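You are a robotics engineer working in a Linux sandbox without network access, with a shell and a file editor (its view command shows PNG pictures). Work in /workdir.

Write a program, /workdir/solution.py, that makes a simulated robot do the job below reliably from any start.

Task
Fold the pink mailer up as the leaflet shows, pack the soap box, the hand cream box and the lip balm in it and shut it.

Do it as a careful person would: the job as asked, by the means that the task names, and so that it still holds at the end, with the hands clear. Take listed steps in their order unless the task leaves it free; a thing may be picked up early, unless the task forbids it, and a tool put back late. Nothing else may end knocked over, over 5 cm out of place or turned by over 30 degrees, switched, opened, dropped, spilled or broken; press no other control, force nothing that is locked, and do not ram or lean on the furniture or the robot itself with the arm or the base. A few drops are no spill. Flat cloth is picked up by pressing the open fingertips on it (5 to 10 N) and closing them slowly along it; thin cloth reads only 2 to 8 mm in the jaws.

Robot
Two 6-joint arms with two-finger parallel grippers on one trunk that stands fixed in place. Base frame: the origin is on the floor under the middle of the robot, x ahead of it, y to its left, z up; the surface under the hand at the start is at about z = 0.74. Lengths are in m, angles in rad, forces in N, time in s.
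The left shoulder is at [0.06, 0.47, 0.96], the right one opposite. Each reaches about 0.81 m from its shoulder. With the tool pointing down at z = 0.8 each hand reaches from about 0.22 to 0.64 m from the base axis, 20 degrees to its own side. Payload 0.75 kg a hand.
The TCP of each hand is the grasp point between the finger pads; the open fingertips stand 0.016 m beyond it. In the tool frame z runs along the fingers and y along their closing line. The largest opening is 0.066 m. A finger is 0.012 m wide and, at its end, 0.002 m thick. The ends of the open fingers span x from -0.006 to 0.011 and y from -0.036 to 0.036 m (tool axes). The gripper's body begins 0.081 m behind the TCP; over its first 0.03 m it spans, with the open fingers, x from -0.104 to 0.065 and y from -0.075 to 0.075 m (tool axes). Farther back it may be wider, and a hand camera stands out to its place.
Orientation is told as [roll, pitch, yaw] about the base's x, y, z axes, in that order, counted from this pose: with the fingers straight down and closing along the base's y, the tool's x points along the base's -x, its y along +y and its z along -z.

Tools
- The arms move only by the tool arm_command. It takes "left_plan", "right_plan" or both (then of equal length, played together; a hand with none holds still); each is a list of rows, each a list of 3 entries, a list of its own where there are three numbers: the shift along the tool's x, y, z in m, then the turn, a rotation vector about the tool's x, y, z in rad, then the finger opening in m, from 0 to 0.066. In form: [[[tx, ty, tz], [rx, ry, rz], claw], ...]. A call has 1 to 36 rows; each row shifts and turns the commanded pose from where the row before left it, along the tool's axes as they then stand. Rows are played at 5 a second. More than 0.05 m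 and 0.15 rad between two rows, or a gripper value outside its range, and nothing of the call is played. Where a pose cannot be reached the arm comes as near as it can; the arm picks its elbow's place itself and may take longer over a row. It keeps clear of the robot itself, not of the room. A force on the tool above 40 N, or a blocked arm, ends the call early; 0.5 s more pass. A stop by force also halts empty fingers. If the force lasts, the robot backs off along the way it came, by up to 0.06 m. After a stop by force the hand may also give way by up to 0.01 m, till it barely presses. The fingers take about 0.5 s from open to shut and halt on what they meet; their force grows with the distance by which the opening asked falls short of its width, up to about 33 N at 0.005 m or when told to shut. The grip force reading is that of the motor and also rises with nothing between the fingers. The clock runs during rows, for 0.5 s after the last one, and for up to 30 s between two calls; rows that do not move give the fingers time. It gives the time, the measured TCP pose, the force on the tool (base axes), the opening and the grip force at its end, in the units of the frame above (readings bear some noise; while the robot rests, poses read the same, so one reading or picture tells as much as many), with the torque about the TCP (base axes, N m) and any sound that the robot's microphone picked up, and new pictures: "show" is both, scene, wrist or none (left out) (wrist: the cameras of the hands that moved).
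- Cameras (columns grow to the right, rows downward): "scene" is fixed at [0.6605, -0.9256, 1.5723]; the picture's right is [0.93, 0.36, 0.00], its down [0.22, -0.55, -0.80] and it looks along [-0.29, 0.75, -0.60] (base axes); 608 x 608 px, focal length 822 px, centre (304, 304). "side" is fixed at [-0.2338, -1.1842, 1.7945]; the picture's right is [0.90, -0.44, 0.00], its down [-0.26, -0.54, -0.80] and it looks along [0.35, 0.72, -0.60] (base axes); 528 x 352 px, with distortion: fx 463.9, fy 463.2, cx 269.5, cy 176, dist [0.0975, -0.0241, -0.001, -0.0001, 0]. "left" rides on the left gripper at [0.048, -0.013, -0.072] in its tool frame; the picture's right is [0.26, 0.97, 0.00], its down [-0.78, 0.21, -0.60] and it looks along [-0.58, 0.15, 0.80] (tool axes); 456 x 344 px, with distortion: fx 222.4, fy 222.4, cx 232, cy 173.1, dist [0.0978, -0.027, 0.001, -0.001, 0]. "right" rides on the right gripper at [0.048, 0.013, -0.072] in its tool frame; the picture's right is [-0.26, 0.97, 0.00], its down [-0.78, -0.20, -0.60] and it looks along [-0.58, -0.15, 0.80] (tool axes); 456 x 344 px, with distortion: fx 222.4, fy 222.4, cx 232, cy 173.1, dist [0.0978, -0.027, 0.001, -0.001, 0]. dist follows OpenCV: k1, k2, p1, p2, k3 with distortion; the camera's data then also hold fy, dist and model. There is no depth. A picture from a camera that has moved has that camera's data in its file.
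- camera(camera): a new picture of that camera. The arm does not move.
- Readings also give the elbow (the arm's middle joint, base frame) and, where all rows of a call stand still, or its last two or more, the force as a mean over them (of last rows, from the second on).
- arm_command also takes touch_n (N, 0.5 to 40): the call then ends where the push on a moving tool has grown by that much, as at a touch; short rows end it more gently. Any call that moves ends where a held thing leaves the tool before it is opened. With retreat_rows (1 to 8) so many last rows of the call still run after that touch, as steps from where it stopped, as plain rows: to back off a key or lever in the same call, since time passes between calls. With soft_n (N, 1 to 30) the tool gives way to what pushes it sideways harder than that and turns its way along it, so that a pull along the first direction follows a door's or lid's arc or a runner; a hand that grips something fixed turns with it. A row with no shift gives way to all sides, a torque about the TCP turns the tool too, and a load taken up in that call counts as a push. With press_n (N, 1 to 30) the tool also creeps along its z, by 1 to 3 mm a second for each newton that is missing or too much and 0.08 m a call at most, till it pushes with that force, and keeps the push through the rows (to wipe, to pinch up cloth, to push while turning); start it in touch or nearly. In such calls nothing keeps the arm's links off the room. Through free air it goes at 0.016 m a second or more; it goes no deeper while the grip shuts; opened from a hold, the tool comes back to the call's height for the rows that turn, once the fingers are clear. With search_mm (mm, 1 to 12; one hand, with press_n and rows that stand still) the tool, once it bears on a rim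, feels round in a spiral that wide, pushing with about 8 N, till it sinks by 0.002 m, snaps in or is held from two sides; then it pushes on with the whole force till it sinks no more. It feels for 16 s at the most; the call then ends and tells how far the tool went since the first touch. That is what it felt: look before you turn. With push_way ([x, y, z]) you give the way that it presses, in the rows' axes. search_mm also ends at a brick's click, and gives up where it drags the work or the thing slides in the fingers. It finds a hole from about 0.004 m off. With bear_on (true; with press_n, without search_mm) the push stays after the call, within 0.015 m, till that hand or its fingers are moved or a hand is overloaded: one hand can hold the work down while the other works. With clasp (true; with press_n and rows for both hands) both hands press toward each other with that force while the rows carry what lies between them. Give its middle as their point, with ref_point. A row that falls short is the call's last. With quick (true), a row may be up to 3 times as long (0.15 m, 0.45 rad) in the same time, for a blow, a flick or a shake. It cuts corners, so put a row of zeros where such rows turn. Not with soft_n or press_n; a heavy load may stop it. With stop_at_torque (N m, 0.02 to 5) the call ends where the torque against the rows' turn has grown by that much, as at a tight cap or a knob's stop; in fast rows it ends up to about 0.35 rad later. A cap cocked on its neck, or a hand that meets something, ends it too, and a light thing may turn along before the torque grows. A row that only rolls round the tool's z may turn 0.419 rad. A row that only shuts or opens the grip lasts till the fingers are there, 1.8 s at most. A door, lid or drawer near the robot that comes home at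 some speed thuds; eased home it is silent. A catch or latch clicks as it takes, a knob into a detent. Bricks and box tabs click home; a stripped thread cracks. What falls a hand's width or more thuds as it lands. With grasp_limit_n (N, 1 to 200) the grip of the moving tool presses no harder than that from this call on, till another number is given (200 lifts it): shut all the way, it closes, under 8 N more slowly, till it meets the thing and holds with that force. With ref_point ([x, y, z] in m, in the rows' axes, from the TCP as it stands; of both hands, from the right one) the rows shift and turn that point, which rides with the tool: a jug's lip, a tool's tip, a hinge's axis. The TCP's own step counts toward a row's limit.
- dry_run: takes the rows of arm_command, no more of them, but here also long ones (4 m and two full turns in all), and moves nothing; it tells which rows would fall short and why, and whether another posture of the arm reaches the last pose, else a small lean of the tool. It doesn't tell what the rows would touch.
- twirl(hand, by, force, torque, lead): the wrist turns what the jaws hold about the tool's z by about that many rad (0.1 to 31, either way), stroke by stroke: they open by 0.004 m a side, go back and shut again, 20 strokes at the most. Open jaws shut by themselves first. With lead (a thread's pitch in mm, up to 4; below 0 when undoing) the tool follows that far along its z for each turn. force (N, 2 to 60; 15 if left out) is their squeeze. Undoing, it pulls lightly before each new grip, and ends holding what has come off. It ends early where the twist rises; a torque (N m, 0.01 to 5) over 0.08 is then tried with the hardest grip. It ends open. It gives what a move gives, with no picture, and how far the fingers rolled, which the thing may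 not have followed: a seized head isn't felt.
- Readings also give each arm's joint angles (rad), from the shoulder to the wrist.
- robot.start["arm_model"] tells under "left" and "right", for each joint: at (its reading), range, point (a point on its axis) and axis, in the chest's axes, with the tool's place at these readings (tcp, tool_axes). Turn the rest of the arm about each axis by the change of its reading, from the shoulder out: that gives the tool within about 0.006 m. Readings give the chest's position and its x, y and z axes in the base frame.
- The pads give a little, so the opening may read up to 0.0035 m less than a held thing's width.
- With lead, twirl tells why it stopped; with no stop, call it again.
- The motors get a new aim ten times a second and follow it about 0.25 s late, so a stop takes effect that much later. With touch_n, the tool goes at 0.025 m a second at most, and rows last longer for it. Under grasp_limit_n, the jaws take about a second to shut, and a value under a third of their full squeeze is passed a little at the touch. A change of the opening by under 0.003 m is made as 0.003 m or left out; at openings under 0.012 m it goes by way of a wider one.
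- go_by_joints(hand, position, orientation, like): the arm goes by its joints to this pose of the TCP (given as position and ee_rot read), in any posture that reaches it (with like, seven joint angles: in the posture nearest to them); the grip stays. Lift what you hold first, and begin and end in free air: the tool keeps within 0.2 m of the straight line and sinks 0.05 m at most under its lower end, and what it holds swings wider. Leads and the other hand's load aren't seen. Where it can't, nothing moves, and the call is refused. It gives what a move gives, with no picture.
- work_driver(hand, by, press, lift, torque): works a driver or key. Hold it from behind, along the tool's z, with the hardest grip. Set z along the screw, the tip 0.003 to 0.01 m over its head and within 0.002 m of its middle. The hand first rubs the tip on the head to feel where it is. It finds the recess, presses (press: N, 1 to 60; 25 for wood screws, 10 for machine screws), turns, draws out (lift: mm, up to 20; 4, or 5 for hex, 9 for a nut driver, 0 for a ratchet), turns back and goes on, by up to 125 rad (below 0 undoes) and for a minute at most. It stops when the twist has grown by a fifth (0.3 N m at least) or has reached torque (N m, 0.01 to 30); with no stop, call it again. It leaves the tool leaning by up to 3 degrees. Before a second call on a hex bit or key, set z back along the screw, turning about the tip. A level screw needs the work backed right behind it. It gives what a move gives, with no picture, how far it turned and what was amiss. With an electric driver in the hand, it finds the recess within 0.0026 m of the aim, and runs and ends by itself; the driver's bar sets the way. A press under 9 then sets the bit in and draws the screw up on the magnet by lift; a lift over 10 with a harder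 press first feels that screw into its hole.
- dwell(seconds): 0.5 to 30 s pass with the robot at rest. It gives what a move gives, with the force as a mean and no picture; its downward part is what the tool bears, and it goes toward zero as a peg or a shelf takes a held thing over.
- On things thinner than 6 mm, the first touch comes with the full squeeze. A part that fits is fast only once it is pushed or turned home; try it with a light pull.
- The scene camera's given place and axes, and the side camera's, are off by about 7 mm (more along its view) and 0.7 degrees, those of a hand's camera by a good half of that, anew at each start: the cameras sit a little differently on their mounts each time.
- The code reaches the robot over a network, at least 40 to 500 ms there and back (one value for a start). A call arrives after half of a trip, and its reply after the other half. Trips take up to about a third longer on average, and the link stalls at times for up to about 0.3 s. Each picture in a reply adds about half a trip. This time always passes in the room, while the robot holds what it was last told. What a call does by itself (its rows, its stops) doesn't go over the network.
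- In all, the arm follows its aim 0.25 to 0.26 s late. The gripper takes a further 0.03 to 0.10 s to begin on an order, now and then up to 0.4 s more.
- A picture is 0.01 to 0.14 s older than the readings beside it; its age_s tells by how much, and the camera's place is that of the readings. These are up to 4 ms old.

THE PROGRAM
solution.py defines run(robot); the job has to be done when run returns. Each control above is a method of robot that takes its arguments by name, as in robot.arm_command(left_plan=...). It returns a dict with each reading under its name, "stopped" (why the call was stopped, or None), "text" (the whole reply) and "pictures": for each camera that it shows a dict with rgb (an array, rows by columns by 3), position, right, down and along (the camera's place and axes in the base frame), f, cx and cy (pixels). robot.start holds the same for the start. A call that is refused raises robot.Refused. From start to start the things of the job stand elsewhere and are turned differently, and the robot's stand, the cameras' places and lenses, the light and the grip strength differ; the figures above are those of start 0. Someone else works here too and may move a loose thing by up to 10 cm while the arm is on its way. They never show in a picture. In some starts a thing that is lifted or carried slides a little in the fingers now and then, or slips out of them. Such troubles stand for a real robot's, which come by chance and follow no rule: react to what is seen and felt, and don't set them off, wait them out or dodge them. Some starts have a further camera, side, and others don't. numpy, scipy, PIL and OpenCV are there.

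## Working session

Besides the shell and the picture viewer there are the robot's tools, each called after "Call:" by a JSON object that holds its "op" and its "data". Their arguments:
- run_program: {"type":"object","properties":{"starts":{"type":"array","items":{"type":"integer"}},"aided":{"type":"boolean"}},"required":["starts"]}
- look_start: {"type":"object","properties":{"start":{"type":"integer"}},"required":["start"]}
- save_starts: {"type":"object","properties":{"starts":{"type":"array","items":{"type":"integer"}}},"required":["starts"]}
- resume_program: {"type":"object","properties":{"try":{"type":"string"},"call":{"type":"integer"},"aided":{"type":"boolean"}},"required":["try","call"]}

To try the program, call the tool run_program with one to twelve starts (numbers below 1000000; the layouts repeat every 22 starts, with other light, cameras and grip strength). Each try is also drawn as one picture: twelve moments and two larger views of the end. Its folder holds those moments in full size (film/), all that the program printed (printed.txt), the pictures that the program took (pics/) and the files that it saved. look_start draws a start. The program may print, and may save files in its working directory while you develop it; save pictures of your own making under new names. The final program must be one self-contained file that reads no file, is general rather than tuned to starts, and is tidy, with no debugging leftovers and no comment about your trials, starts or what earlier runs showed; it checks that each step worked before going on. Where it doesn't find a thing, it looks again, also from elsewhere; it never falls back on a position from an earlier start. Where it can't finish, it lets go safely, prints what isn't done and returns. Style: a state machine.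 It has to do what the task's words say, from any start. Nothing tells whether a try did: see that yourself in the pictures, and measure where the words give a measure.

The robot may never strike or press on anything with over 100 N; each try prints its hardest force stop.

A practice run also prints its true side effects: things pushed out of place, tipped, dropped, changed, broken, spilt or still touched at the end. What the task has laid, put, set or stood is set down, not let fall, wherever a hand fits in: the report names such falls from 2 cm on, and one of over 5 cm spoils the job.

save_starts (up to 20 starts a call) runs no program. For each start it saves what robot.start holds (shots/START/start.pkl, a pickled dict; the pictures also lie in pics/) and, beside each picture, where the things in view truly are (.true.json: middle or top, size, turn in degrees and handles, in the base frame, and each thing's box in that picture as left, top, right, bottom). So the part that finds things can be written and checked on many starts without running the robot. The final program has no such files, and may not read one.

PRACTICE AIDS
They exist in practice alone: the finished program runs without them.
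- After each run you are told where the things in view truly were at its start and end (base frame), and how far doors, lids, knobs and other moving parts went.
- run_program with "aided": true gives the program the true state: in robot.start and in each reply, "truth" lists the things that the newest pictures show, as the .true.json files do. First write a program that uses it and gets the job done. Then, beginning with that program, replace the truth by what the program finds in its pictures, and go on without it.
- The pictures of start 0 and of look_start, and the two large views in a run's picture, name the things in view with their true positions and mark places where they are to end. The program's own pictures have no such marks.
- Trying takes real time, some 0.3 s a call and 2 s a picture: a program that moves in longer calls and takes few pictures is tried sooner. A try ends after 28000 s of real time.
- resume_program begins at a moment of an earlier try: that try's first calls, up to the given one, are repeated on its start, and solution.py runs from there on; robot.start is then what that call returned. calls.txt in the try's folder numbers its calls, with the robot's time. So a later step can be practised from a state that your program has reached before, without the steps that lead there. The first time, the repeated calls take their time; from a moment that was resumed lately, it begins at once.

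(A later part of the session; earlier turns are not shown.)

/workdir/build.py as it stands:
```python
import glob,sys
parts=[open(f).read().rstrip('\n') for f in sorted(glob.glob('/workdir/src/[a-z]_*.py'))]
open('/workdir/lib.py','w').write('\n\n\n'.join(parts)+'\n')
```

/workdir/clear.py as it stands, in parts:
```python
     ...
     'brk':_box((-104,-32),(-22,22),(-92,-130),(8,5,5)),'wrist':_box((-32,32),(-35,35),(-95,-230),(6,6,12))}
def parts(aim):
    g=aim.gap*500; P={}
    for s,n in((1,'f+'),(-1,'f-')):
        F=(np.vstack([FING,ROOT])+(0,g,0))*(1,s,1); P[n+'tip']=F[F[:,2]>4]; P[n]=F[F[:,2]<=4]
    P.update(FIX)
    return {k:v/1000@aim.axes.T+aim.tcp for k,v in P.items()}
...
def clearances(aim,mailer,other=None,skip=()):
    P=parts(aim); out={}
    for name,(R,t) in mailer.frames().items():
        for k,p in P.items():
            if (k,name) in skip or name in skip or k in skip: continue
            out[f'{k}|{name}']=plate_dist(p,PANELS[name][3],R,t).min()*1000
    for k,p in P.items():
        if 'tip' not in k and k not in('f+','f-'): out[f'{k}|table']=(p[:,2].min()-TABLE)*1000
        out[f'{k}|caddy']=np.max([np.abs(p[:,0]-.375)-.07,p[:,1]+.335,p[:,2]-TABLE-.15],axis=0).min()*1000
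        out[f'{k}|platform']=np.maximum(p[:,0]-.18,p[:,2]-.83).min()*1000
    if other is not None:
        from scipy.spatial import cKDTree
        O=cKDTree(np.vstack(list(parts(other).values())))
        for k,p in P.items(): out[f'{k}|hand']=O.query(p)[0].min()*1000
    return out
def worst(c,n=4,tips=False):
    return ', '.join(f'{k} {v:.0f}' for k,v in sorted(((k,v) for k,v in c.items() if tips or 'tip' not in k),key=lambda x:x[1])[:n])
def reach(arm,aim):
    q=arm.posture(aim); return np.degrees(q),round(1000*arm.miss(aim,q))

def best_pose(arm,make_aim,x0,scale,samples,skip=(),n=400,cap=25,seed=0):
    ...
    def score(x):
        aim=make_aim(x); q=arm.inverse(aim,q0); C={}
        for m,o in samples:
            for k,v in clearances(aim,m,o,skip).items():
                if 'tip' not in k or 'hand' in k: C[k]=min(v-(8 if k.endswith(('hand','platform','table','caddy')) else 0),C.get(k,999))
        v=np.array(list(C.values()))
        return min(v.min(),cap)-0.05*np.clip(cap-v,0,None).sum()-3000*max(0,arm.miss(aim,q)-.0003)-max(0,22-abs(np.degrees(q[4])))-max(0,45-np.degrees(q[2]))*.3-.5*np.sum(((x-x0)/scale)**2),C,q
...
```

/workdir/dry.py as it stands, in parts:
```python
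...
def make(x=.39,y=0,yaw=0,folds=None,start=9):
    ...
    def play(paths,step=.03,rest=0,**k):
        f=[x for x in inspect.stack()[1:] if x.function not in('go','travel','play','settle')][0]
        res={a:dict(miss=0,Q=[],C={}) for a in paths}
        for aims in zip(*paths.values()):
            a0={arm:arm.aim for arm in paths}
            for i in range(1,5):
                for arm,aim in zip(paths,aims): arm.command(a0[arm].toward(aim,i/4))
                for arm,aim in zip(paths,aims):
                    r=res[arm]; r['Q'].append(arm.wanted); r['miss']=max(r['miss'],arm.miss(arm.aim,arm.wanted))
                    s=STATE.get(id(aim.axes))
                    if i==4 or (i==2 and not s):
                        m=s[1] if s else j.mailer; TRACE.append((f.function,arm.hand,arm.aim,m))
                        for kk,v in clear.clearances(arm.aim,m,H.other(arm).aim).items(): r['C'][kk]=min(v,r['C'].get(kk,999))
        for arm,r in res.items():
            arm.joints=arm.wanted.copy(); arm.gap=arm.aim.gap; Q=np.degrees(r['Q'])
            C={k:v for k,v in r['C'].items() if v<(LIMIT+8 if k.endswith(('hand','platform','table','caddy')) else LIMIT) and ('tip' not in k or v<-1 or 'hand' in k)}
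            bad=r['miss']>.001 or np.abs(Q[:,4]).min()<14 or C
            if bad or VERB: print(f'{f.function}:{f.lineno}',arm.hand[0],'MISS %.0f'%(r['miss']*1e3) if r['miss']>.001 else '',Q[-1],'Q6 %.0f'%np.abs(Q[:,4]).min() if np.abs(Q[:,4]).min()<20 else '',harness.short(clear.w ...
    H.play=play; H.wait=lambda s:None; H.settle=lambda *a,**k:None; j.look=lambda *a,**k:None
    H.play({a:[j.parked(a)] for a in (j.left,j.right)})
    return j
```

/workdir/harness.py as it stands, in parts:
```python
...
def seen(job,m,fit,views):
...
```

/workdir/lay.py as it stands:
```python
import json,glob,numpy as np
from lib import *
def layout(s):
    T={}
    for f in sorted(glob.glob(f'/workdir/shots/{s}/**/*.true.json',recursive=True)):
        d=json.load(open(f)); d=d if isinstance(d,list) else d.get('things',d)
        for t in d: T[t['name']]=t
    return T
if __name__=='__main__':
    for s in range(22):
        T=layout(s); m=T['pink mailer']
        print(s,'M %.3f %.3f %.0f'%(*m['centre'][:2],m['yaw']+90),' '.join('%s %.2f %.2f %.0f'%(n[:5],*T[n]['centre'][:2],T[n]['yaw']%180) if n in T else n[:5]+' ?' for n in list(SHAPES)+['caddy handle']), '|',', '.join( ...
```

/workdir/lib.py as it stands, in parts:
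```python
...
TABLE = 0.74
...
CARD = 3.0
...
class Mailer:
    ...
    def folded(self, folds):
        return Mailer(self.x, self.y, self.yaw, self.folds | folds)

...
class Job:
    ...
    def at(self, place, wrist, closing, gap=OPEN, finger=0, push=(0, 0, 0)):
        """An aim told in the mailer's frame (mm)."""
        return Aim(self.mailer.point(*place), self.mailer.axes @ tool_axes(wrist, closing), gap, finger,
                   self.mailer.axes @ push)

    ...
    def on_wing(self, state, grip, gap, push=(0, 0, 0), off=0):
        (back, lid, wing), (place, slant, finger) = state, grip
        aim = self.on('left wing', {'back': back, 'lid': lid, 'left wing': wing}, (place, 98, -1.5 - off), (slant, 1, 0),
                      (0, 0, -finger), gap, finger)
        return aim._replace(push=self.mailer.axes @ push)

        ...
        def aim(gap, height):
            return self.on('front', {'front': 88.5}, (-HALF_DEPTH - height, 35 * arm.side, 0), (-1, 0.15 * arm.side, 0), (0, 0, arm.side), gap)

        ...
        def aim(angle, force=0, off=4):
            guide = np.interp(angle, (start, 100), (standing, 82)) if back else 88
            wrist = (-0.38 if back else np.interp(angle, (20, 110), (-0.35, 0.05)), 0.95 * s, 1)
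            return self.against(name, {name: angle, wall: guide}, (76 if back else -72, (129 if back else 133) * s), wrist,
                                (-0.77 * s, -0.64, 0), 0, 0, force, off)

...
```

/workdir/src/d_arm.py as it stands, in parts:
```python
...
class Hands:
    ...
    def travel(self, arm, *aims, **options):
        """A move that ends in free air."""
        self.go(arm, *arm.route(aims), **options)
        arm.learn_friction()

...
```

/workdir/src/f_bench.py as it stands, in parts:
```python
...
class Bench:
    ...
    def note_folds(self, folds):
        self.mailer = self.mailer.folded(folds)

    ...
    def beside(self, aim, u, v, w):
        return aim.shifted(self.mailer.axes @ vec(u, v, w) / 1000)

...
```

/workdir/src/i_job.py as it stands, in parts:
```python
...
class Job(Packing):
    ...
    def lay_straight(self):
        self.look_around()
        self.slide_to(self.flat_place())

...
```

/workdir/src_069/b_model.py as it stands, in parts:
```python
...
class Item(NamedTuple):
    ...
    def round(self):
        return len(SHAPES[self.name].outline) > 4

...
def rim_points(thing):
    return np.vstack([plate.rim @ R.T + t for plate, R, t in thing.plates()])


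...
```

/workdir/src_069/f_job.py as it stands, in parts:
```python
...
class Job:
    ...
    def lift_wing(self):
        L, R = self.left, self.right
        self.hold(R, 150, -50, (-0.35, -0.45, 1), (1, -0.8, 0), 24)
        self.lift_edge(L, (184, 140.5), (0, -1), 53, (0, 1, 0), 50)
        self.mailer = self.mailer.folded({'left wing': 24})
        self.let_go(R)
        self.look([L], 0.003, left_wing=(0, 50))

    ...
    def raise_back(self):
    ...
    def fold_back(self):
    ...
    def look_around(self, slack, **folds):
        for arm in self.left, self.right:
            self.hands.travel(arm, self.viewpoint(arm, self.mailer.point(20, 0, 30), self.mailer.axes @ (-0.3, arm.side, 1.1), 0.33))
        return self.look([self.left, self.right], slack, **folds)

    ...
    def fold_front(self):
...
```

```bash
        """Rolls the inner wall down, shuts the wall between the fingers, and presses its tabs home with the gripper's rail."""
        clicks = self.hands.clicks
        for steps in (((115, 74, 0.048, 0, 6), (114, 56, 0.044, -2, 6)), ((105, 54, 0.034, 0, 7), (100, 52, 0.024, 3, 8), (100, 44, 0.021, 3, 6))):
            self.hands.go(arm, *[self.astride(arm, *step) for step in steps], step=0.003)
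        wlog(self, 'rolled', arm)
        self.hands.go(arm, self.astride(arm, 100, 28, 0.026, 2, 3), self.astride(arm, 100, 21, 0.028, 1, 2), step=0.005)
        self.insist(arm, (1, 0, 1))
        wlog(self, 'low', arm)
        high = self.astride(arm, 100, 21, 0.01, 0, 0).told_by(0)
        for gap in 0, 0.0102, 0.0095, 0.011:
            self.hands.go(arm, high._replace(gap=gap), rest=4, grasp_limit_n=19)
            self.hands.go(arm, self.beside(arm.aim, 0, 0, -9)._replace(push=vec(0, 0, -16)), step=0.003, grasp_limit_n=7)
            self.bear(arm, 28)
            wlog(self, 'pressed', arm)
            if self.hands.clicks > clicks:
                return True
            self.hands.go(arm, high._replace(gap=0.02), step=0.005)
        return False

    def fold_wall(self, arm):
        s, holder, hand = arm.side, self.hands.other(arm), arm.hand
        self.hold_base(holder)
        self.look_from(arm, 0.006, {f'{hand} outer': (5, 45)})
        start, first = self.mailer.folds[f'{hand} outer'], self.mailer.folds[f'{holder.hand} outer'] < 75
        outside = self.beside(self.on_flap(arm, start, 0, 0), 0, 12 * s, -3)
        self.hands.travel(arm, self.beside(outside, 0, 0, 90), outside)
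        self.hands.settle(arm)
        self.hands.go(arm, *[self.on_flap(arm, angle, 0, 2) for angle in np.linspace(start, 90, 7)], step=0.008)
        self.hands.go(arm, *[self.on_flap(arm, 89, roll, 5) for roll in (15, 30, 45, 60, 75)], step=0.008)
        wlog(self, 'raised', arm)
        self.leave_base(holder)
        if first:
            self.right_back_wall(holder)
        else:
            self.hold_wall(holder, 0, (-0.55, 0.15, 1), 15)
        if self.lock_wall(arm):
            self.note_folds({f'{hand} {name}': 90 for name in ('outer', 'top', 'inner', 'front ear', 'back ear')} | {'front': 88, 'back': 91})
        self.mailer = self.mailer.moved(*self.mailer.axes[:2, 1] * (self.mailer.local(arm.where().point)[1] - 94.8 * s) / 1000, 0)
        self.withdraw(arm, 0.02, 0.1)
        self.withdraw(holder, 0.03 if first else 0, 0.07)

    def fold_wings(self):
        """Takes both wings from above, folds them in and lowers the lid till they stand between the side walls."""
        folds = self.mailer.folds

        def aim(arm, lid, wing, gap=0, inward=0, down=0):
            s, name = arm.side, f'{arm.hand} wing'
            return self.on(name, {'lid': lid, name: wing}, (189, 113.5 * s, 0), (1, 0.27 * s, np.interp(wing, (40, 95), (0, -0.2))),
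                           (0, 0, -s), gap, 0, (0, -s * inward, -down))

        around = {arm: aim(arm, folds['lid'], folds[f'{arm.hand} wing'], 0.038) for arm in self.arms}
        for arm in self.arms:
            self.move_clear(arm, around[arm].drawn_back(0.06), (0.2, 0.28))
        self.hands.play({arm: [around[arm]] for arm in self.arms}, step=0.015)
        for arm in self.arms:
            self.hands.settle(arm)
        self.pinch(around)
        steps = ((-5, 25, 0, 0, 2), (-5, 50, 0, 2, 3), (0, 75, 0, 4, 4), (3, 102, 0, 6, 5), (15, 102, 0, 6, 5), (25, 100, 0, 6, 4),
                 (35, 96, 0, 4, 4), (45, 92, 0, 1, 4), (58, 92, 0, 0, 4))
        self.hands.play({arm: [aim(arm, *step) for step in steps] for arm in self.arms}, step=0.006)
        st(self, 'wings', *self.arms)
        truth(self, ('scene', 'left', 'right'))
        self.hands.wait(20)
        loose = {arm: aim(arm, 56, 90, 0.016) for arm in self.arms}
        self.hands.play({arm: [loose[arm]] for arm in self.arms}, rest=2)
        self.hands.play({arm: [loose[arm].drawn_back(0.045), self.beside(loose[arm].drawn_back(0.045), 0, 70 * arm.side, 30)]
                         for arm in self.arms}, step=0.015)
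        self.note_folds({'lid': 35, 'left wing': 88, 'right wing': 88})

    def crease_tuck(self):
        arm, lid, tuck = self.left, self.mailer.folds['lid'], self.mailer.folds['tuck']

        def aim(lid, tuck, force=0, gap=0):
            aim = self.on('tuck', {'lid': lid, 'tuck': tuck}, (272, 42, 0), (0.1, 1, 0), (0, 0, 1), gap)
            return aim._replace(push=force * (0.3 * aim.axes[:, 1] - aim.axes[:, 0] * np.sign(aim.axes[:, 0] @ self.mailer.folded(
                {'lid': lid, 'tuck': tuck}).frames()['tuck'][0][:, 0])))

        self.hands.travel(arm, aim(lid, tuck, gap=0.045).drawn_back(0.07))
        self.hands.go(arm, aim(lid, tuck, gap=0.04), step=0.015)
        self.pinch({arm: arm.aim})
        self.hands.go(arm, aim(min(lid, 45), max(tuck, 20), 2), aim(45, 40, 4), aim(45, 60, 4), aim(45, 82, 4), step=0.006)
        st(self, 'tuck', arm)
        self.hands.wait(10)
        self.hands.go(arm, aim(45, 65), aim(45, 48), step=0.008)
        self.withdraw(arm, 0.03, 0.07)
        self.note_folds({'lid': 43, 'tuck': 45})

    def shut_lid(self):
        """One finger bends the tuck in behind the front wall, while the other keeps the lid down and then shuts it."""
        arm, holder = self.arms
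        wrist, closing = (-0.27, 0.1, 1), (-1, 0, 0)

        def on_tuck(lid, tuck, force=0, off=0):
            return self.against('tuck', {'lid': lid, 'tuck': tuck}, (262, 25), wrist, closing, 0.045, 1, force, off)

        def on_lid(lid, force):
            return self.against('lid', {'lid': lid}, (182, 25), wrist, closing, OPEN, -1, force)

        self.hold_wall(holder, -10, (-0.2, 0.75, 1), 22)
        self.look_from(arm, 0.005, {'lid': (25, 80)})
        self.crease_tuck()
        self.look_from(arm, 0.005, {'lid': (25, 60), 'tuck': (20, 70)})
        start = self.mailer.folds['lid'], self.mailer.folds['tuck']
        self.hands.travel(arm, on_tuck(*start, off=50), on_tuck(*start, off=8))
        self.hands.settle(arm)
        self.hands.go(arm, on_tuck(48, 60, 1), on_tuck(50, 80, 2), on_tuck(54, 100, 2), on_tuck(56, 116, 2), step=0.004)
        self.hands.go(arm, on_tuck(60, 117, 2), on_tuck(67, 112, 2), step=0.004)
        st(self, 'tuck in', arm)
        truth(self, ('scene', 'left'))
        self.hands.go(arm, on_lid(70, 3), on_lid(76, 4), on_lid(83, 6), on_lid(90, 8), step=0.004)
        self.bear(arm, 15)
        st(self, 'lid', arm)
        self.hands.wait(20)
        self.let_go(arm, 80)
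        self.let_go(holder, 80)
        self.note_folds({'lid': 90, 'tuck': 89})
E
python - <<'E'
p='/workdir/src/g_fold.py'; s=open(p).read()
a=s.index("            aim = self.on('tuck', {'lid': lid, 'tuck': tuck}, (272"); b=s.index("        self.hands.travel(arm, aim(lid, tuck, gap=0.045)")
s=s[:a]+"""            push = ry(-90 - lid - tuck) @ vec(-force, 0, 0.3 * force)
            return self.on('tuck', {'lid': lid, 'tuck': tuck}, (272, 42, 0), (0.1, 1, 0), (0, 0, 1), gap, 0, push)

"""+s[b:]
open(p,'w').write(s)
E
cat > src/h_pack.py <<'E'
# ---------------------------------------------------------------- packing

# Where each item comes down in the box and where it is slid to (u, v); the cream pushes the soap aside to make room.
PLACES = {'soap box': [(4, -36)], 'hand cream box': [(1, 12), (3, -5)], 'lip balm': [(2, 44)]}


def leaning(pitch):
    """The tool's axes with its camera toward +x, its fingers closing along y and its wrist pitched back by so many degrees."""
    return tool_axes(ry(-pitch) @ (0, 0, 1), (0, -1, 0))


class Packing(Folding):
    """Finds the three items, clears them out of the way of the folding, and lays them in the box."""

    def __init__(self, robot):
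        super().__init__(robot)
        self.packed = set()
        self.loaded = None      # the arm that holds an item

    def scan(self):
        """Looks over the table to both sides of the mailer, each time from a little elsewhere."""
        views, (dx, dy) = [], ((0, 0), (0.04, -0.07), (-0.03, 0.05), (0.07, 0))[self.attempt % 4]
        for ahead, x, y in (0.42, -0.55, 0), (0.52, -0.25, -0.5), (0.34, 0.05, -0.5), (0.42, 0.05, 0.5):
            aims = {}
            for arm, lean in product(self.arms, (0.2, 0.6, 1)):
                aim = self.viewpoint(arm, vec(ahead + dx, (0.33 + dy) * arm.side, TABLE), (x * lean, y * lean * arm.side, 1), 0.37)
                if arm not in aims or aim.clearance(rim_points(self.mailer)) > 0.05:
                    aims[arm] = aim
            self.hands.travel_both(aims)
            views += [self.eyes.from_hand(arm) for arm in self.arms]
        self.hands.travel_both({arm: self.parked(arm) for arm in self.arms})
        views += self.eyes.from_room()
        found = {name: search_item(views, name, self.mailer) for name in SHAPES if name not in self.packed}
        self.items = {name: item for name, item in found.items() if item}
        self.clutter = find_clutter(views, self.items.values())
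        seen_items(self, views)

    def hand_for(self, item):
        return self.left if item.centre[1] > self.mailer.y else self.right

    def can_reach(self, arm, aim):
        return arm.reaches(aim) and arm.reaches(aim.shifted(vec(0, 0, 0.085)))

    def grasp_of(self, item, packing):
        """The best way to take the item from above, or None; for packing, only a way that also fits into the box."""
        arm, obstacles, ways = self.hand_for(item), self.obstacles(item.name), []
        headings = range(0, 360, 20) if item.round else (0, 180, 10, -10, 170, 190)
        for heading, pitch, roll, offset in product(headings, (15, 23, 7, 31, -3, -15, -27), (0, 6, -6, 13, -13), (0, 0.015, -0.015)):
            if not (packing and (pitch < -5 or abs(roll) > 6) or offset and (packing or item.round)):
                skew = 0 if item.round else abs((heading + 90) % 180 - 90)
                ways.append((abs(pitch - 15) / 10 + abs(roll) / 5 + skew / 9 + abs(offset) / 0.012, heading, pitch, roll, offset))
        gap = min(item.width + 0.022, OPEN)
        for margin, (_, heading, pitch, roll, offset) in product((0.02, 0.01), sorted(ways)):
            point = item.centre * (1, 1, 0) + item.axes[:, 0] * offset + (0, 0, TABLE + 0.0045 + gap / 2 * np.radians(abs(roll)))
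            aim = Aim(point, rz(item.yaw + heading) @ rx(roll) @ leaning(pitch), gap)
            if aim.clearance(obstacles) > margin and self.can_reach(arm, aim):
                return aim
        return None

    def pick(self, name, grasp):
        """Takes an item; gives how it lies in the hand: its centre and axes in the frame of the hand's aim."""
        item = self.items[name]
        arm = self.hand_for(item)
        self.move_clear(arm, grasp.shifted(vec(0, 0, 0.06)), (0.1, 0.17, 0.25), name)
        del self.items[name]
        found = fit_item(self.eyes.from_hand(arm), item, [0.01, 0.01, 0.002, 0.01, 0.01, 0.15])
        if found is None:
            raise Mishap(f'the {name} is not where it was')
        twist = rz(found.yaw - item.yaw)
        grasp = grasp._replace(point=vec(*(found.centre + twist @ (grasp.point - item.centre))[:2], grasp.point[2]), axes=twist @ grasp.axes)
        item = Item.lying(name, *found.centre[:2], found.yaw)
        self.hands.travel(arm, grasp.shifted(vec(0, 0, 0.022)), step=0.02)
        self.hands.settle(arm)
        self.hands.go(arm, grasp, step=0.01)
        self.hands.go(arm, grasp._replace(gap=0), grasp_limit_n=8)
        st(self, f'gripped {name}', arm)
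        if not 0.012 < arm.gap < item.width + 0.008:
            raise Mishap(f'the fingers missed the {name}')
        self.loaded, hand = arm, arm.where()
        self.carry(arm.aim.shifted(vec(0, 0, 0.03)), step=0.01)
        return item._replace(centre=(item.centre - hand.point) @ hand.axes * (1, 0, 1), axes=hand.axes.T @ item.axes)

    def carry(self, *aims, step):
        self.hands.go(self.loaded, *aims, step=step, holding=True)
        if self.loaded.gap < 0.01:
            raise Mishap('an item slipped out of the fingers')

    def look_at_load(self, held):
        """Measures anew how an item lies in the hand."""
        view, hand = self.eyes.from_hand(self.loaded), self.loaded.where()
        found = fit_item(view, held._replace(centre=hand.point + hand.axes @ held.centre, axes=hand.axes @ held.axes),
                         [0.005, 0.005 if held.round else 0.002, 0.002, 0.03, 0.1, 0.08])
        return held._replace(centre=(found.centre - hand.point) @ hand.axes, axes=hand.axes.T @ found.axes) if found else held

    def set_down(self, height):
        """Lowers the load till the fingertips are at that height, and lets go."""
        arm = self.loaded
        self.carry(arm.aim._replace(point=vec(*arm.aim.point[:2], height), push=vec(0, 0, -2)), step=0.006)
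        st(self, 'set down', arm)
        self.loaded = None
        self.withdraw(arm, arm.gap + 0.009, 0.1)

    def room_from_folding(self, item):
        """How far (m) an item lies from where the blank and the hand at its wing will pass."""
        start = self.mailer
        way = vec(self.flat_place() - start.x, WORK_Y - start.y, -start.yaw)
        places = [start.moved(*way * share) for share in (0.3, 0.6, 1)] + [Mailer(x, WORK_Y, 0) for x in (0.33, WORK_X, WORK_X + 0.015)]
        wing = [(x, WORK_Y + v, 0) for x in np.arange(0.4, 0.62, 0.01) for v in (0.16, 0.19, 0.22)]
        points = np.vstack([wing] + [points_of(place) for place in places for points_of in (rim_points, face_points)])
        return KDTree(points[:, :2]).query(rim_points(item)[:, :2])[0].min()

    def in_the_way(self):
        return [name for name, item in self.items.items() if self.room_from_folding(item) < 0.035 or not self.grasp_of(item, True)]

    def free_spot(self, item, grasp):
        """The item, lying at a place that is clear and from which it can be packed, and the hand's aim there."""
        arm, obstacles = self.hand_for(item), self.obstacles(item.name)
        others, spots = KDTree(obstacles[:, :2]), []
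        for x, y in product(np.arange(0.27, 0.6, 0.02), np.arange(0.22, 0.44, 0.02) * arm.side):
            for turned in (0,) if item.round else (0, 30, -30, 60, -60, 90, -90):
                spot = Item.lying(item.name, x, y, item.yaw + turned)
                room = others.query(rim_points(spot)[::4, :2])[0].min()
                if room > 0.025:
                    spots.append((np.linalg.norm(spot.centre - item.centre) + abs(turned) / 1500 - 4 * min(room, 0.07), x, y, turned))
        for _, x, y, turned in sorted(spots):
            spot = Item.lying(item.name, x, y, item.yaw + turned)
            aim = Aim(spot.centre + rz(turned) @ (grasp.point - item.centre), rz(turned) @ grasp.axes, grasp.gap)
            if (aim.clearance(obstacles) > 0.025 and self.room_from_folding(spot) > 0.05 and self.can_reach(arm, aim)
                    and self.grasp_of(spot, True)):
                return spot, aim._replace(gap=0)
        return None

    def move_aside(self, name, packing):
        """Lays an item at a free spot; tells whether there was one, and a way to take it."""
        grasp = self.grasp_of(self.items[name], True) or self.grasp_of(self.items[name], False)
        plan = grasp and self.free_spot(self.items[name], grasp)
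        if plan:
            (spot, aim), arm = plan, self.hand_for(self.items[name])
            log('   aside', name, spot.centre * 1000, spot.yaw)
            self.pick(name, grasp)
            self.move_clear(arm, aim.shifted(vec(0, 0, 0.03)), (0.04, 0.1, 0.17), step=0.02, holding=True)
            self.set_down(aim.point[2] - 0.001)
            self.items[name] = spot
            self.move_clear(arm, self.parked(arm), (0.1, 0.25))
        return bool(plan)

    def pack(self, name):
        if name not in self.items:
            self.scan()
        if name not in self.items:
            raise Mishap(f'the {name} is not in sight')
        arm, grasp = self.hand_for(self.items[name]), self.grasp_of(self.items[name], True)
        if grasp is None:
            self.move_aside(name, True)
            raise Mishap(f'the {name} cannot be packed as it lay')
        held, (first, *_), (*_, last) = self.pick(name, grasp), PLACES[name], PLACES[name]
        self.move_clear(arm, Aim(self.mailer.point(0, first[1], 95), self.mailer.axes @ leaning(15), 0), (0.095, 0.17, 0.25),
                        step=0.025, holding=True)
        held = self.look_at_load(held)
        self.look([arm], 0.004)
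        skew = 0 if held.round else (held._replace(axes=leaning(15) @ held.axes).yaw + 90) % 180 - 90
        axes = self.mailer.axes @ rz(-skew) @ leaning(15)

        def aim(u, v, rise):
            return Aim(self.mailer.point(u, v, CARD + rise + SHAPES[name].half[2] * 1000) - axes @ held.centre, axes, 0)

        for rise in 70, 25:
            self.carry(aim(*first, rise), step=0.012)
            self.hands.settle(arm)
        if first != last:
            self.carry(aim(*first, 4), aim(*last, 4), step=0.006)
            self.insist(arm, (1, 1, 0))
        self.set_down(aim(*last, -1).point[2])
E
sed -i 's/def move_aside(self, name, packing)/def move_aside(self, name)/; s/self.move_aside(name, True)/self.move_aside(name)/' src/h_pack.py
cat > src/i_job.py <<'E'
# ---------------------------------------------------------------- the job, as a state machine

TRIES = 5


class State(NamedTuple):
    act: Callable       # does the step
    check: Callable     # looks, and tells whether the step is done
    then: str           # the next state if it is
    otherwise: str = '' # and if it is not: this one again, unless another is named


class Job(Packing):
    def __init__(self, robot):
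        super().__init__(robot)
        self.state, self.tries = 'find the mailer', Counter()

    def states(self):
        left, right = self.arms
        lid = {'lid': (-20, 10), 'left wing': (0, 30)}

        def stand(folds, least):
            return partial(self.folds_stand, folds, least)

        def ears(arm):
            names = [f'{arm.hand} {wall} ear' for wall in ('front', 'back')]
            return stand({'front': (65, 95), 'back': (60, 90)} | dict.fromkeys(names, (-18, 102)), dict.fromkeys(names, 62))

        def flap(arm):
            return stand({f'{arm.hand} outer': (0, 45)}, {f'{arm.hand} outer': 9})

        return {
            'find the mailer': State(self.survey, lambda: self.mailer is not None, 'find the things to pack'),
            'find the things to pack': State(self.scan, lambda: len(self.items) == len(SHAPES), 'make room'),
            'make room': State(self.make_room, self.room_made, 'lay the blank straight', 'find the things to pack'),
            'lay the blank straight': State(self.lay_straight, lambda: abs(self.mailer.yaw) < 6, "lift the lid's wing"),
            "lift the lid's wing": State(self.lift_wing_if_flat, stand({'left wing': (0, 50)}, {'left wing': 12}), 'raise the back wall'),
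            'raise the back wall': State(self.raise_back, stand({'back': (0, 70), 'lid': (-10, 10), 'left wing': (0, 40)}, {'back': 25}),
                                         'fold the back wall', "lift the lid's wing"),
            'fold the back wall': State(self.fold_back, stand({'back': (20, 92)} | lid, {'back': 68}), 'fold the front wall'),
            'fold the front wall': State(self.fold_front, stand({'front': (0, 96), 'back': (65, 90), 'left front ear': (-25, 5),
                                                                 'right front ear': (-25, 5)} | lid, {'front': 72}), 'fold the left ears'),
            'fold the left ears': State(partial(self.fold_ears, left), ears(left), 'fold the right ears'),
            'fold the right ears': State(partial(self.fold_ears, right), ears(right), 'lift the right side'),
            'lift the right side': State(partial(self.lift_flap, right), flap(right), 'lift the left side'),
            'lift the left side': State(partial(self.lift_flap, left), flap(left), 'lock the left wall'),
            'lock the left wall': State(partial(self.fold_wall, left), partial(self.wall_stands, left), 'lock the right wall'),
            'lock the right wall': State(partial(self.fold_wall, right), partial(self.wall_stands, right), 'pack the soap box'),
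            'pack the soap box': State(partial(self.pack, 'soap box'), partial(self.is_packed, 'soap box'), 'pack the hand cream box'),
            'pack the hand cream box': State(partial(self.pack, 'hand cream box'), partial(self.is_packed, 'hand cream box'), 'pack the lip balm'),
            'pack the lip balm': State(partial(self.pack, 'lip balm'), partial(self.is_packed, 'lip balm'), "fold the lid's wings in"),
            "fold the lid's wings in": State(self.fold_wings_if_out, self.wings_are_in, 'shut the lid'),
            'shut the lid': State(self.shut_lid, stand({'lid': (20, 92), 'tuck': (-6, 96)}, {'lid': 86, 'tuck': 80}), 'done',
                                  "fold the lid's wings in"),
        }

    def folds_stand(self, folds, least):
        self.look_around(folds)
        return all(self.mailer.folds[name] >= angle for name, angle in least.items())

    def make_room(self):
        for name in sorted(self.in_the_way(), key=lambda name: self.room_from_folding(self.items[name])):
            self.move_aside(name)

    def room_made(self):
        return len(self.items) == len(SHAPES) and (self.attempt >= 2 or not self.in_the_way())

    def lay_straight(self):
        self.look_around()
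        self.slide_to(self.flat_place())

    def lift_wing_if_flat(self):
        if self.mailer.folds['left wing'] < 12:
            self.slide_to(self.flat_place())
            self.lift_wing()

    def wall_stands(self, arm):
        names = [f'{arm.hand} {part}' for part in ('outer', 'top', 'inner')]
        if self.mailer.folds[names[0]] > 89:
            return self.folds_stand({'lid': (-15, 5), names[0]: (20, 92)}, {names[0]: 80})
        return self.folds_stand({'back': (60, 90)} | dict.fromkeys(names, (0, 90)), dict.fromkeys(names, 75))

    def is_packed(self, name):
        views = self.look_around({'lid': (-15, 5), 'left wing': (0, 20), 'right wing': (-5, 10)})
        if seen_in_box(views, name, self.mailer):
            self.packed.add(name)
        return name in self.packed

    def wings_are_in(self):
        return self.folds_stand({'lid': (-12, 84), 'left wing': (0, 90), 'right wing': (0, 90)}, {'lid': 26, 'left wing': 78, 'right wing': 78})

    def fold_wings_if_out(self):
        if self.mailer.folds['lid'] < 26 or min(self.mailer.folds['left wing'], self.mailer.folds['right wing']) < 78:
            self.fold_wings()

    def back_off(self):
        """Sets down what is held, lets go of the card and draws both hands clear."""
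        if self.loaded and self.loaded.gap > 0.01:
            with suppress(Mishap):
                self.hands.go(self.loaded, self.loaded.aim._replace(point=vec(*self.loaded.aim.point[:2], TABLE + 0.003)), step=0.01, touch_n=8)
        self.loaded = None
        for arm in sorted(self.arms, key=lambda arm: -arm.aim.push[2]):
            near = np.vstack([face_points(self.mailer), self.obstacles()]) if self.mailer else PLATFORM
            with suppress(Mishap):
                if arm.where().clearance(near) < 0.03 or arm.where().point[2] < TABLE + 0.08:
                    self.withdraw(arm, arm.gap + 0.012 * (arm.gap > 0.0008), 0.09)
            with suppress(Mishap):
                if self.mailer:
                    self.move_clear(arm, self.parked(arm), (0.12, 0.25))

    def try_step(self, state):
        try:
            state.act()
        except (Mishap, self.robot.Refused) as trouble:
            print(f'{self.state}: {trouble}')
            log('MISHAP', trouble)
            self.back_off()
        try:
            return state.check()
        except (Mishap, self.robot.Refused) as trouble:
            print(f'{self.state}: {trouble}')
            log('MISHAP', trouble)
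            self.back_off()
            return False

    def run(self):
        states = self.states()
        while self.state != 'done' and self.tries[self.state] < TRIES:
            save(self)
            state, self.attempt = states[self.state], self.tries[self.state]
            self.tries[self.state] += 1
            self.state = state.then if self.try_step(state) else state.otherwise or self.state
        self.back_off()
        if self.state != 'done':
            print('Not done:', ', '.join(list(states)[list(states).index(self.state):]))


def run(robot):
    Job(robot).run()
E
python - <<'E'
import re
def sub(p,a,b,n=1):
    s=open(p).read(); assert a in s,(p,a); open(p,'w').write(s.replace(a,b) if n==0 else s.replace(a,b,n))
A='/workdir/src/a_head.py'
sub(A,"import re\nfrom functools","import re\nfrom collections import Counter\nfrom contextlib import suppress\nfrom functools")
sub(A,"from typing import NamedTuple","from typing import Callable, NamedTuple")
sub(A,"from scipy.spatial.transform","from scipy.spatial import KDTree\nfrom scipy.spatial.transform")
D='/workdir/src/d_arm.py'
sub(D,'''class Blocked(Exception):
    """A hand was stopped on its way."""''','''class Mishap(Exception):
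    """A step did not go as planned."""''')
sub(D,"raise Blocked","raise Mishap")
sub(D,"tolerance=0.0012","tolerance=0.002")
sub(D,"JOINTS = [0","FINGERTIP = vec(0.004, 0, 0.016)\nJOINTS = [0")
sub(D,"self.axes @ vec(0.004, self.finger * self.gap / 2, 0.016)","self.axes @ (FINGERTIP + (0, self.finger * self.gap / 2, 0))")
sub(D,"axes @ vec(0.004, 0, 0.016)","axes @ FINGERTIP")
sub(D,"    def toward(self","""    def drawn_back(self, distance):
        return self.shifted(-distance * self.axes[:, 2])

    def relaxed(self):
        return self._replace(push=vec(0, 0, 0))

    def toward(self""")
E='/workdir/src/e_eyes.py'
s=open(E).read(); i=s.index("        found, poses = state_of(fit.values)\n        for view, pose, change")
s=s[:i]+'''        return state_of(fit.values)[0], fit

    def adopt(self, views, fit):
        """Takes over what a fit of track says about the errors of the arms in their present postures."""
        for view, change in zip(views, fit.values[-6 * len(views):].reshape(-1, 6)):
            if view.arm and fit.share > 0.6:
                view.arm.set_offsets(view.arm.calibrated + change)
                view.pose = self.hand_camera(view, view.arm.offsets)
'''
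s=s.replace("def track(self, views, mailer, slack=0.01, folds=None)","def track(self, views, mailer, slack, folds)")
open(E,'w').write(s)
C='/workdir/src/c_vision.py'
sub(C,"        self.tints = {name:","""        self.marks = {'soap box': magenta < -0.2, 'hand cream box': warm - np.abs(magenta) / 2 > 0.35, 'lip balm': magenta > 0.72}
        self.tints = {name:""")
sub(C,"def search_item(",'''def search_mailer(views, mailer):
    """Places near the given one at which the mailer, folded as it is, would lie on its colour in the views."""
    points, scores = face_points(mailer)[::4] - mailer.origin, {}
    shifts = np.array(list(product(np.arange(-0.12, 0.121, 0.015), np.arange(-0.12, 0.121, 0.015), [0])))
    for yaw in range(-48, 49, 8):
        total = 0
        for view in views:
            pixels = view.project(mailer.origin + shifts[:, None] + points @ rz(yaw).T)
            total += np.mean(sample((view.tints['mailer'] - 0.6) * ~view.dark, pixels) * view.inside(pixels), axis=1)
        scores[(*shifts[total.argmax(), :2], yaw)] = total.max()
    return [mailer.moved(*move) for move in sorted(scores, key=scores.get, reverse=True)[:3]]


def shifted_between(before, after, blank):
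    """Whether the blank has moved between two pictures of a fixed camera."""
    places = []
    for view in before, after:
        fit = refine([view], lambda p: (blank.moved(*p), [view.given]), [0.02, 0.02, 6])
        places.append(np.r_[fit.values / (0.004, 0.004, 1.5), fit.share / 0.25])
    log('   shift', *places)
    return np.abs(places[0] - places[1]).max() > 1


def seen_in_box(views, name, mailer):
    """Whether a view shows a good part of the item's top inside the box."""
    floor = np.array([[mailer.point(u, v, CARD + 16) for u in range(-52, 53, 2)] for v in range(-86, 87, 2)])
    area = max(4e-6 * sample(view.marks[name] & (view.bright > 0.15), view.project(floor)).sum() for view in views if view.arm)
    log('   in box', name, round(area / cv2.contourArea(np.float32(SHAPES[name].outline[:, :2])), 2))
    return area > 0.25 * cv2.contourArea(np.float32(SHAPES[name].outline[:, :2]))


def search_item(''')
H='/workdir/harness.py'
sub(H,'''def save(job,tag):
    pickle.dump(job,open(f'ck_{tag}.pkl','wb')); log(f'== checkpoint {tag} call {job.robot.n} t={job.hands.reply["time_s"]}')''','''STOP=[]
def save(job,tag=None):
    log(f'== {job.robot.n} {job.state} ({job.tries[job.state]}) t={job.hands.reply["time_s"]:.0f}')
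    pickle.dump(job,open(f'ck_{tag or job.robot.n}.pkl','wb'))
    if STOP and STOP[0](job): raise Halt
class Halt(Exception): pass
def main(robot,run=None,call=None,stop=None):
    import lib,traceback
    if stop: STOP[:]=[stop]
    j=load(robot,run,call) if run else lib.Job(Spy(robot))
    try: j.run(); log('END',j.state)
    except Halt: log('HALT')
    except Exception: log(traceback.format_exc()[-700:])
    truth(j,('scene',),True)
def seen_items(job,views):
    T=job.robot.known
    log('  items',{n[:4]:(it.centre[:2]*1e3).round().tolist()+([((it.centre[:2]-T[n]['centre'][:2])*1e3).round().tolist()] if n in T else []) for n,it in job.items.items()},len(job.clutter))
    pickle.dump(views,open(f'scan_{job.robot.n:03d}.pkl','wb'))''')
sub(H,"s.truth={}; s.all={}","s.truth={}; s.all={}; s.known={}")
sub(H,"if r.get('pictures'): s.all.update(s.truth)","if r.get('pictures'): s.all.update(s.truth); s.known.update(s.truth)")
sub(H,"def truth(job,cams=('scene',)):\n    T={}","def truth(job,cams=('scene',),force=False):\n    T={}\n    if QUICK and not force: return")
sub(H,"def wall(j,tag,arm):\n","def wall(j,tag,arm):\n    if QUICK: return st(j,tag,arm)\n")
sub(H,"def log(*a):","QUICK=[]\ndef log(*a):")
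sub(H,"def seen(job,fit,views):","def seen(job,m,fit,views):")
sub(H,"T=job.robot.all; m=job.mailer;","T=job.robot.all;")
sub(H,"        if abs(v)>3 or t and abs(t['now'])>3: s+=","        if abs(v-job.mailer.folds[n])>.5 or t and abs(t['now']-v)>5: s+=")
E
cat src/z_dev.py; grep -n "glob.glob" harness.py
```

```text
from harness import st, truth, save, log, seen, wall as wlog
42:    job=pickle.load(open(glob.glob(f'/workdir/runs/{run}*/ck_{tag}.pkl')[0],'rb')); job.robot.__init__(robot,job.robot.n); return job
```

```bash
cd /workdir && echo "from harness import st, truth, save, log, seen, seen_items, wall as wlog" > src/z_dev.py && python build.py && grep -h "front held\|ear pinched" runs/046*/log.txt runs/065*/log.txt | cut -c1-150; python - <<'E'
def sub(p,a,b):
    s=open(p).read(); assert a in s,(p,a); open(p,'w').write(s.replace(a,b))
sub('dry.py',"arm.gap=arm.aim.gap;","arm.gap=max(arm.aim.gap,.002);")
sub('dry.py',"j.look=lambda *a,**k:None","j.look=lambda *a,**k:None; j.land=lambda arm,aim,f:H.travel(arm,j.beside(aim,0,0,8),aim)")
sub('dry.py',"('hand','platform','table','caddy')","('hand','platform','table','caddy','easel')")
sub('dry.py',"not in('go','travel','play','settle')","not in('go','travel','play','settle','<lambda>','travel_both')")
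sub('clear.py',"        out[f'{k}|platform']","        out[f'{k}|easel']=np.max([(FOOT[0]+.7*(p[:,2]-TABLE)-p[:,0])*.82,np.abs(p[:,1])-.27],axis=0).min()*1000\n        out[f'{k}|platform']")
sub('clear.py',"def parts(aim):","FOOT=[.66]\ndef parts(aim):")
E
cat > t9.py <<'E'
import dry,clear,sys,io,contextlib,re
from lay import *
def low():
    P=np.vstack([p for f,h,a,m in dry.TRACE for p in clear.parts(a).values()]); return P[P[:,2]<TABLE+.028]
for s in map(int,sys.argv[1:]):
    m=layout(s)['pink mailer']; j=dry.make(*m['centre'][:2],m['yaw']+90); j.far=rim_points(j.mailer)[:,0].max(); clear.FOOT[0]=j.far+.033
    out=io.StringIO()
    with contextlib.redirect_stdout(out):
        j.lay_straight(); j.lift_wing(); j.note_folds({'left wing':24}); j.look_around(); j.raise_back(); j.note_folds({'back':39,'left wing':10}); j.look_around()
        j.fold_back(); j.note_folds({'back':78}); j.look_around(); j.fold_front(); j.note_folds({'front':88}); j.look_around()
    print('--',s,round(j.far,3)); seen=set()
    for l in out.getvalue().split('\n'):
        bad=re.findall(r'MISS \d+|Q6 \d+|\S+\|(?:hand|platform|table|easel|caddy) -?\d+|(?:rail|cam|brk|wrist)\|[^,]+',l)
        k=(l.split(' ')[0],l.split(' ')[1:2] and l.split(' ')[1],tuple(re.sub(r' -?\d+','',b) for b in bad))
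        if bad and k not in seen: seen.add(k); print('  ',*k[:2],bad)
P=low()
for x in np.arange(.24,.66,.04):
    q=P[abs(P[:,0]-x)<.02]
    if len(q): print('x %.2f y %.2f %.2f'%(x,q[:,1].min(),q[:,1].max()),end='; ')
E
python t9.py 18 2 16 13 3 20 2>&1 | cut -c1-220
```

```text
#156 front held r tip [-55.5 -37.8  -0.2] lag [0.6 0.6 1.6] F [-1.   0.5 22.4] gap 1.9
#209 front held l tip [-55.5  36.1   2.8] lag [ 0.1 -0.8  1.1] F [-1.  -2.2 20.9] gap 1.9
#260 front held r tip [-55.3 -35.6   1.4] lag [0.8 0.5 1. ] F [-0.9  2.3 23.2] gap 1.9
#337 ear pinched r tip [ 36.4 -97.2  48.7] lag [ 0.1 -0.2 -0.7] F [-1.6  0.   0.5] gap 2.2
-- 18 0.534
   hold:993 r ['Q6 17']
   slide_to:1091 r ['Q6 17']
   hold:992 r ['MISS 11']
   hold:993 r ['MISS 11', 'Q6 14']
   let_go:996 r ['MISS 11', 'Q6 14']
   let_go:996 r ['Q6 13']
   hold:992 r ['rail|platform 12']
   hold:993 r ['wrist|platform 9']
   fold_back:1182 r ['rail|platform -3', 'cam|platform -0']
   fold_back:1186 r ['rail|platform -3', 'cam|platform -0', 'wrist|platform 13']
   fold_back:1187 r ['rail|platform 5']
   fold_back:1190 r ['rail|platform -3', 'cam|platform -0']
   hold:993 l ['Q6 12']
   slide_to:1091 l ['Q6 12']
   bear:965 l ['Q6 17']
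   bear:965 r ['Q6 18']
   let_go:996 l ['Q6 17']
   prop_front:1207 r ['rail|platform 6']
   look_around:1040 l ['f-|hand 1', 'rail|hand 2']
-- 2 0.561
   hold:992 r ['MISS 2']
   hold:993 r ['MISS 2', 'Q6 17']
   let_go:996 r ['MISS 2', 'Q6 17']
   hold:993 r ['Q6 13']
   let_go:996 r ['Q6 13']
   fold_back:1182 r ['rail|platform 6']
   fold_back:1186 r ['rail|platform 6', 'cam|platform 12']
   fold_back:1190 r ['rail|platform 6']
   hold:993 l ['Q6 15']
   slide_to:1091 l ['Q6 15']
   slide_to:1091 r ['Q6 16']
   bear:965 l ['Q6 17']
   bear:965 r ['Q6 18']
   let_go:996 l ['Q6 17']
   prop_front:1207 r ['rail|platform 6']
   look_around:1040 l ['f-|hand 1', 'rail|hand 2']
-- 16 0.635
   hold:993 r ['Q6 18']
   let_go:996 r ['Q6 18']
   fold_back:1182 r ['rail|platform 6']
   fold_back:1190 r ['rail|platform 6']
   prop_front:1207 r ['rail|platform 6']
   look_around:1040 l ['f-|hand 1', 'rail|hand 2']
-- 13 0.661
   hold:993 l ['Q6 18']
   slide_to:1091 l ['Q6 18']
   hold:993 r ['Q6 18']
   let_go:996 r ['Q6 18']
   fold_back:1182 r ['rail|platform 6']
   fold_back:1190 r ['rail|platform 6']
   prop_front:1207 r ['rail|platform 6']
   look_around:1040 l ['f-|hand 1', 'rail|hand 2']
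-- 3 0.632
   hold:993 r ['Q6 18']
   let_go:996 r ['Q6 18']
   fold_back:1182 r ['rail|platform 6']
   fold_back:1190 r ['rail|platform 6']
   prop_front:1207 r ['rail|platform 6']
   look_around:1040 l ['f-|hand 1', 'rail|hand 2']
-- 20 0.577
   hold:993 r ['Q6 17']
   slide_to:1091 r ['Q6 18']
   let_go:996 r ['Q6 19']
   fold_back:1182 r ['rail|platform 6']
   fold_back:1190 r ['rail|platform 6']
   prop_front:1207 r ['rail|platform 6']
   look_around:1040 l ['f-|hand 1', 'rail|hand 2']
x 0.24 y 0.08 0.12; x 0.28 y -0.14 0.12; x 0.32 y -0.15 0.19; x 0.36 y -0.15 0.27; x 0.40 y -0.22 0.27; x 0.44 y -0.20 0.21; x 0.48 y -0.13 0.21; x 0.52 y -0.04 0.21; x 0.56 y 0.13 0.21; 
```

```bash
cd /workdir && cat > exp.py <<'E'
import dry,clear
from lib import *
for x in (.355,.395):
    j=dry.make(x,.02,0,{'back':40}); R=j.right
    held=j.at((-35,10,CARD),(-0.8,-0.15,1),(-0.87,0.5,0),0)
    m=j.mailer.folded({'back':145,'lid':-24}); L=j.on_wing((145,.7,-1),145,-24,0)
    for sh in ((-50,-30,50),(-35,-30,40),(-25,-30,30),(-15,-10,25),(-15,-30,20),(-20,-60,25),(-10,-80,25)):
        a=j.beside(held,*sh); C=clear.clearances(a,m,L); q,miss=clear.reach(R,a)
        print(x,sh,miss,q,clear.worst(C,3,True))
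j=dry.make(.262,.02,0); R=j.right
for u,w in ((25,(-.1,-.45,1)),(25,(.1,-.35,1)),(25,(.1,-.2,1)),(15,(.15,-.3,1)),(25,(0,-.25,1))):
    a=j.at((u,-135,CARD),w,(0,1,0),0); C={}
    for b in (30,60,88):
        for k,v in clear.clearances(a,j.mailer.folded({'back':b,'lid':8})).items():
            if 'outer' not in k and 'top' not in k: C[k]=min(v,C.get(k,99))
    print(u,w,clear.reach(R,a),clear.reach(R,j.beside(a,0,0,80))[1],clear.worst(C,3))
E
python exp.py | cut -c1-200
```

```text
0.355 (-50, -30, 50) 0 [ 80.  38.  94. -54.  47.  65.] cam|platform -10, rail|platform -4, rail|tuck 0
0.355 (-35, -30, 40) 0 [ 78.  39.  93. -55.  46.  65.] rail|platform -12, cam|platform -6, rail|tuck -1
0.355 (-25, -30, 30) 0 [ 77.  41.  92. -56.  44.  65.] rail|platform -12, cam|platform -3, rail|tuck -1
0.355 (-15, -10, 25) 0 [ 76.  45.  86. -54.  46.  61.] rail|platform -2, rail|tuck -1, brk|tuck -1
0.355 (-15, -30, 20) 0 [ 76.  43.  92. -57.  43.  65.] rail|platform -2, brk|tuck -1, rail|tuck -0
0.355 (-20, -60, 25) 0 [ 76.  38. 100. -61.  41.  70.] rail|platform -7, cam|platform -5, rail|tuck -1
0.355 (-10, -80, 25) 0 [ 73.  36. 105. -64.  39.  72.] brk|tuck -1, rail|tuck 1, rail|platform 3
0.395 (-50, -30, 50) 0 [ 75.  39.  91. -54.  45.  60.] rail|tuck 0, rail|platform 6, cam|platform 12
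0.395 (-35, -30, 40) 0 [ 73.  41.  90. -55.  43.  60.] rail|tuck -1, brk|tuck 2, rail|platform 18
0.395 (-25, -30, 30) 0 [ 72.  42.  89. -56.  42.  60.] rail|tuck -1, brk|tuck -0, rail|lid 19
0.395 (-15, -10, 25) 0 [ 72.  46.  82. -53.  44.  56.] rail|tuck -1, brk|tuck -1, rail|lid 8
0.395 (-15, -30, 20) 0 [ 71.  44.  88. -56.  41.  60.] brk|tuck -1, rail|tuck -0, rail|lid 5
0.395 (-20, -60, 25) 0 [ 71.  39.  97. -61.  39.  65.] rail|tuck -1, brk|tuck -1, rail|lid 14
0.395 (-10, -80, 25) 0 [ 68.  37. 101. -64.  36.  67.] brk|tuck -1, rail|tuck 1, rail|lid 10
25 (-0.1, -0.45, 1) (array([ 52.,  27., 123.,  55.,  13.,  -2.]), 0) 0 rail|right wing 2, wrist|right wing 8, f+|right back ear 10
25 (0.1, -0.35, 1) (array([ 48.,  30., 114.,  36.,  30.,  19.]), 0) 0 f+|right back ear -1, rail|right wing -1, wrist|right wing 3
25 (0.1, -0.2, 1) (array([ 51.,  32., 108.,  20.,  36.,  36.]), 0) 0 brk|right wing -1, f+|right back ear -1, f-|right back ear -0
15 (0.15, -0.3, 1) (array([ 49.,  31., 112.,  32.,  34.,  24.]), 0) 0 rail|right wing -1, wrist|right wing 0, f+|right back ear 3
25 (0, -0.25, 1) (array([ 53.,  30., 113.,  19.,  27.,  37.]), 0) 0 brk|right wing -0, wrist|right wing 1, rail|right wing 1
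```

```bash
cd /workdir && cat > exp.py <<'E'
import dry,clear
from lib import *
for x in (.36,.395):
    j=dry.make(x,.02,0,{'back':40}); R=j.right
    held=j.at((-35,10,CARD),(-0.8,-0.15,1),(-0.87,0.5,0),0)
    for b,sh in ((118,(0,0,0)),(118,(0,-10,15)),(118,(0,-60,18)),(118,(2,-130,20)),(118,(5,-200,25)),(145,(5,-200,25)),(145,(10,-220,30))):
        m=j.mailer.folded({'back':b,'lid':-24}); L=j.on_wing((145,.7,-1),b,-24,0)
        a=j.beside(held,*sh); C=clear.clearances(a,m,L); q,miss=clear.reach(R,a)
        print(x,b,sh,miss,q,clear.worst({k:v for k,v in C.items() if not k.startswith(('f+','f-')) or 'back' in k or 'lid' in k},3,True))
j=dry.make(.262,.02,0); R=j.right
for u,v,w in ((10,-150,(-.05,-.4,1)),(20,-155,(0,-.4,1)),(15,-155,(0.05,-.4,1)),(20,-155,(0,-.3,1)),(5,-145,(0,-.4,1))):
    a=j.at((u,v,CARD),w,(0,1,0),0); C={}
    for b in (30,60,88):
        for k,c in clear.clearances(a,j.mailer.folded({'back':b,'lid':8})).items():
            if 'outer' not in k and 'top' not in k and 'inner' not in k: C[k]=min(c,C.get(k,99))
    print(u,v,w,clear.reach(R,a),clear.reach(R,j.beside(a,0,0,80)),clear.worst(C,3))
E
python exp.py | cut -c1-220
```

```text
0.36 118 (0, 0, 0) 0 [ 74.  50.  80. -54.  44.  60.] wrist|platform 11, rail|platform 18, cam|platform 20
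0.36 118 (0, -10, 15) 0 [ 74.  47.  84. -54.  44.  60.] rail|platform 18, wrist|platform 18, cam|platform 20
0.36 118 (0, -60, 18) 0 [ 72.  40.  98. -62.  39.  68.] rail|platform 18, wrist|platform 18, cam|platform 20
0.36 118 (2, -130, 20) 0 [ 69.  32. 115. -75.  34.  81.] rail|platform 20, wrist|platform 20, cam|platform 22
0.36 118 (5, -200, 25) 0 [ 64.  25. 129. -90.  30.  94.] rail|platform 23, wrist|platform 25, cam|platform 25
0.36 145 (5, -200, 25) 0 [ 64.  25. 129. -90.  30.  94.] brk|tuck 20, rail|platform 23, wrist|platform 25
0.36 145 (10, -220, 30) 0 [ 61.  22. 133. -95.  29.  96.] rail|platform 28, wrist|platform 30, cam|platform 30
0.395 118 (0, 0, 0) 0 [ 71.  52.  77. -53.  43.  55.] cam|table 28, cam|front 30, wrist|platform 30
0.395 118 (0, -10, 15) 0 [ 70.  48.  81. -53.  43.  55.] wrist|platform 38, cam|front 43, cam|table 43
0.395 118 (0, -60, 18) 0 [ 68.  41.  95. -61.  37.  64.] wrist|platform 38, cam|front 46, cam|table 46
0.395 118 (2, -130, 20) 0 [ 64.  33. 111. -75.  32.  76.] wrist|platform 40, cam|table 48, rail|right wing 50
0.395 118 (5, -200, 25) 0 [ 58.  26. 126. -92.  28.  90.] wrist|platform 44, cam|table 53, rail|platform 58
0.395 145 (5, -200, 25) 0 [ 58.  26. 126. -92.  28.  90.] brk|tuck 20, brk|lid 31, brk|right wing 38
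0.395 145 (10, -220, 30) 0 [ 55.  24. 129. -96.  27.  92.] brk|tuck 40, brk|lid 47, brk|right wing 47
10 -150 (-0.05, -0.4, 1) (array([ 52.,  26., 125.,  47.,  15.,   7.]), 0) (array([ 52.,  13., 123.,  25.,  27.,  30.]), 0) rail|right wing 10, wrist|right wing 21, f+|right back ear 24
20 -155 (0, -0.4, 1) (array([ 48.,  27., 123.,  46.,  20.,   6.]), 0) (array([ 48.,  14., 121.,  28.,  31.,  26.]), 0) rail|right wing 1, f+|right back ear 15, wrist|right wing 24
15 -155 (0.05, -0.4, 1) (array([ 48.,  27., 122.,  47.,  23.,   6.]), 0) (array([ 48.,  14., 121.,  31.,  34.,  24.]), 0) rail|right wing 2, f+|right back ear 16, wrist|right wing 24
20 -155 (0, -0.3, 1) (array([ 50.,  27., 120.,  28.,  23.,  25.]), 0) (array([ 50.,  15., 118.,  19.,  35.,  36.]), 0) rail|right wing 1, f+|right back ear 12, wrist|right wing 13
5 -145 (0, -0.4, 1) (array([ 51.,  26., 123.,  47.,  19.,   8.]), 0) (array([ 51.,  14., 122.,  28.,  30.,  29.]), 0) rail|right wing 9, wrist|right wing 17, brk|right wing 24
```

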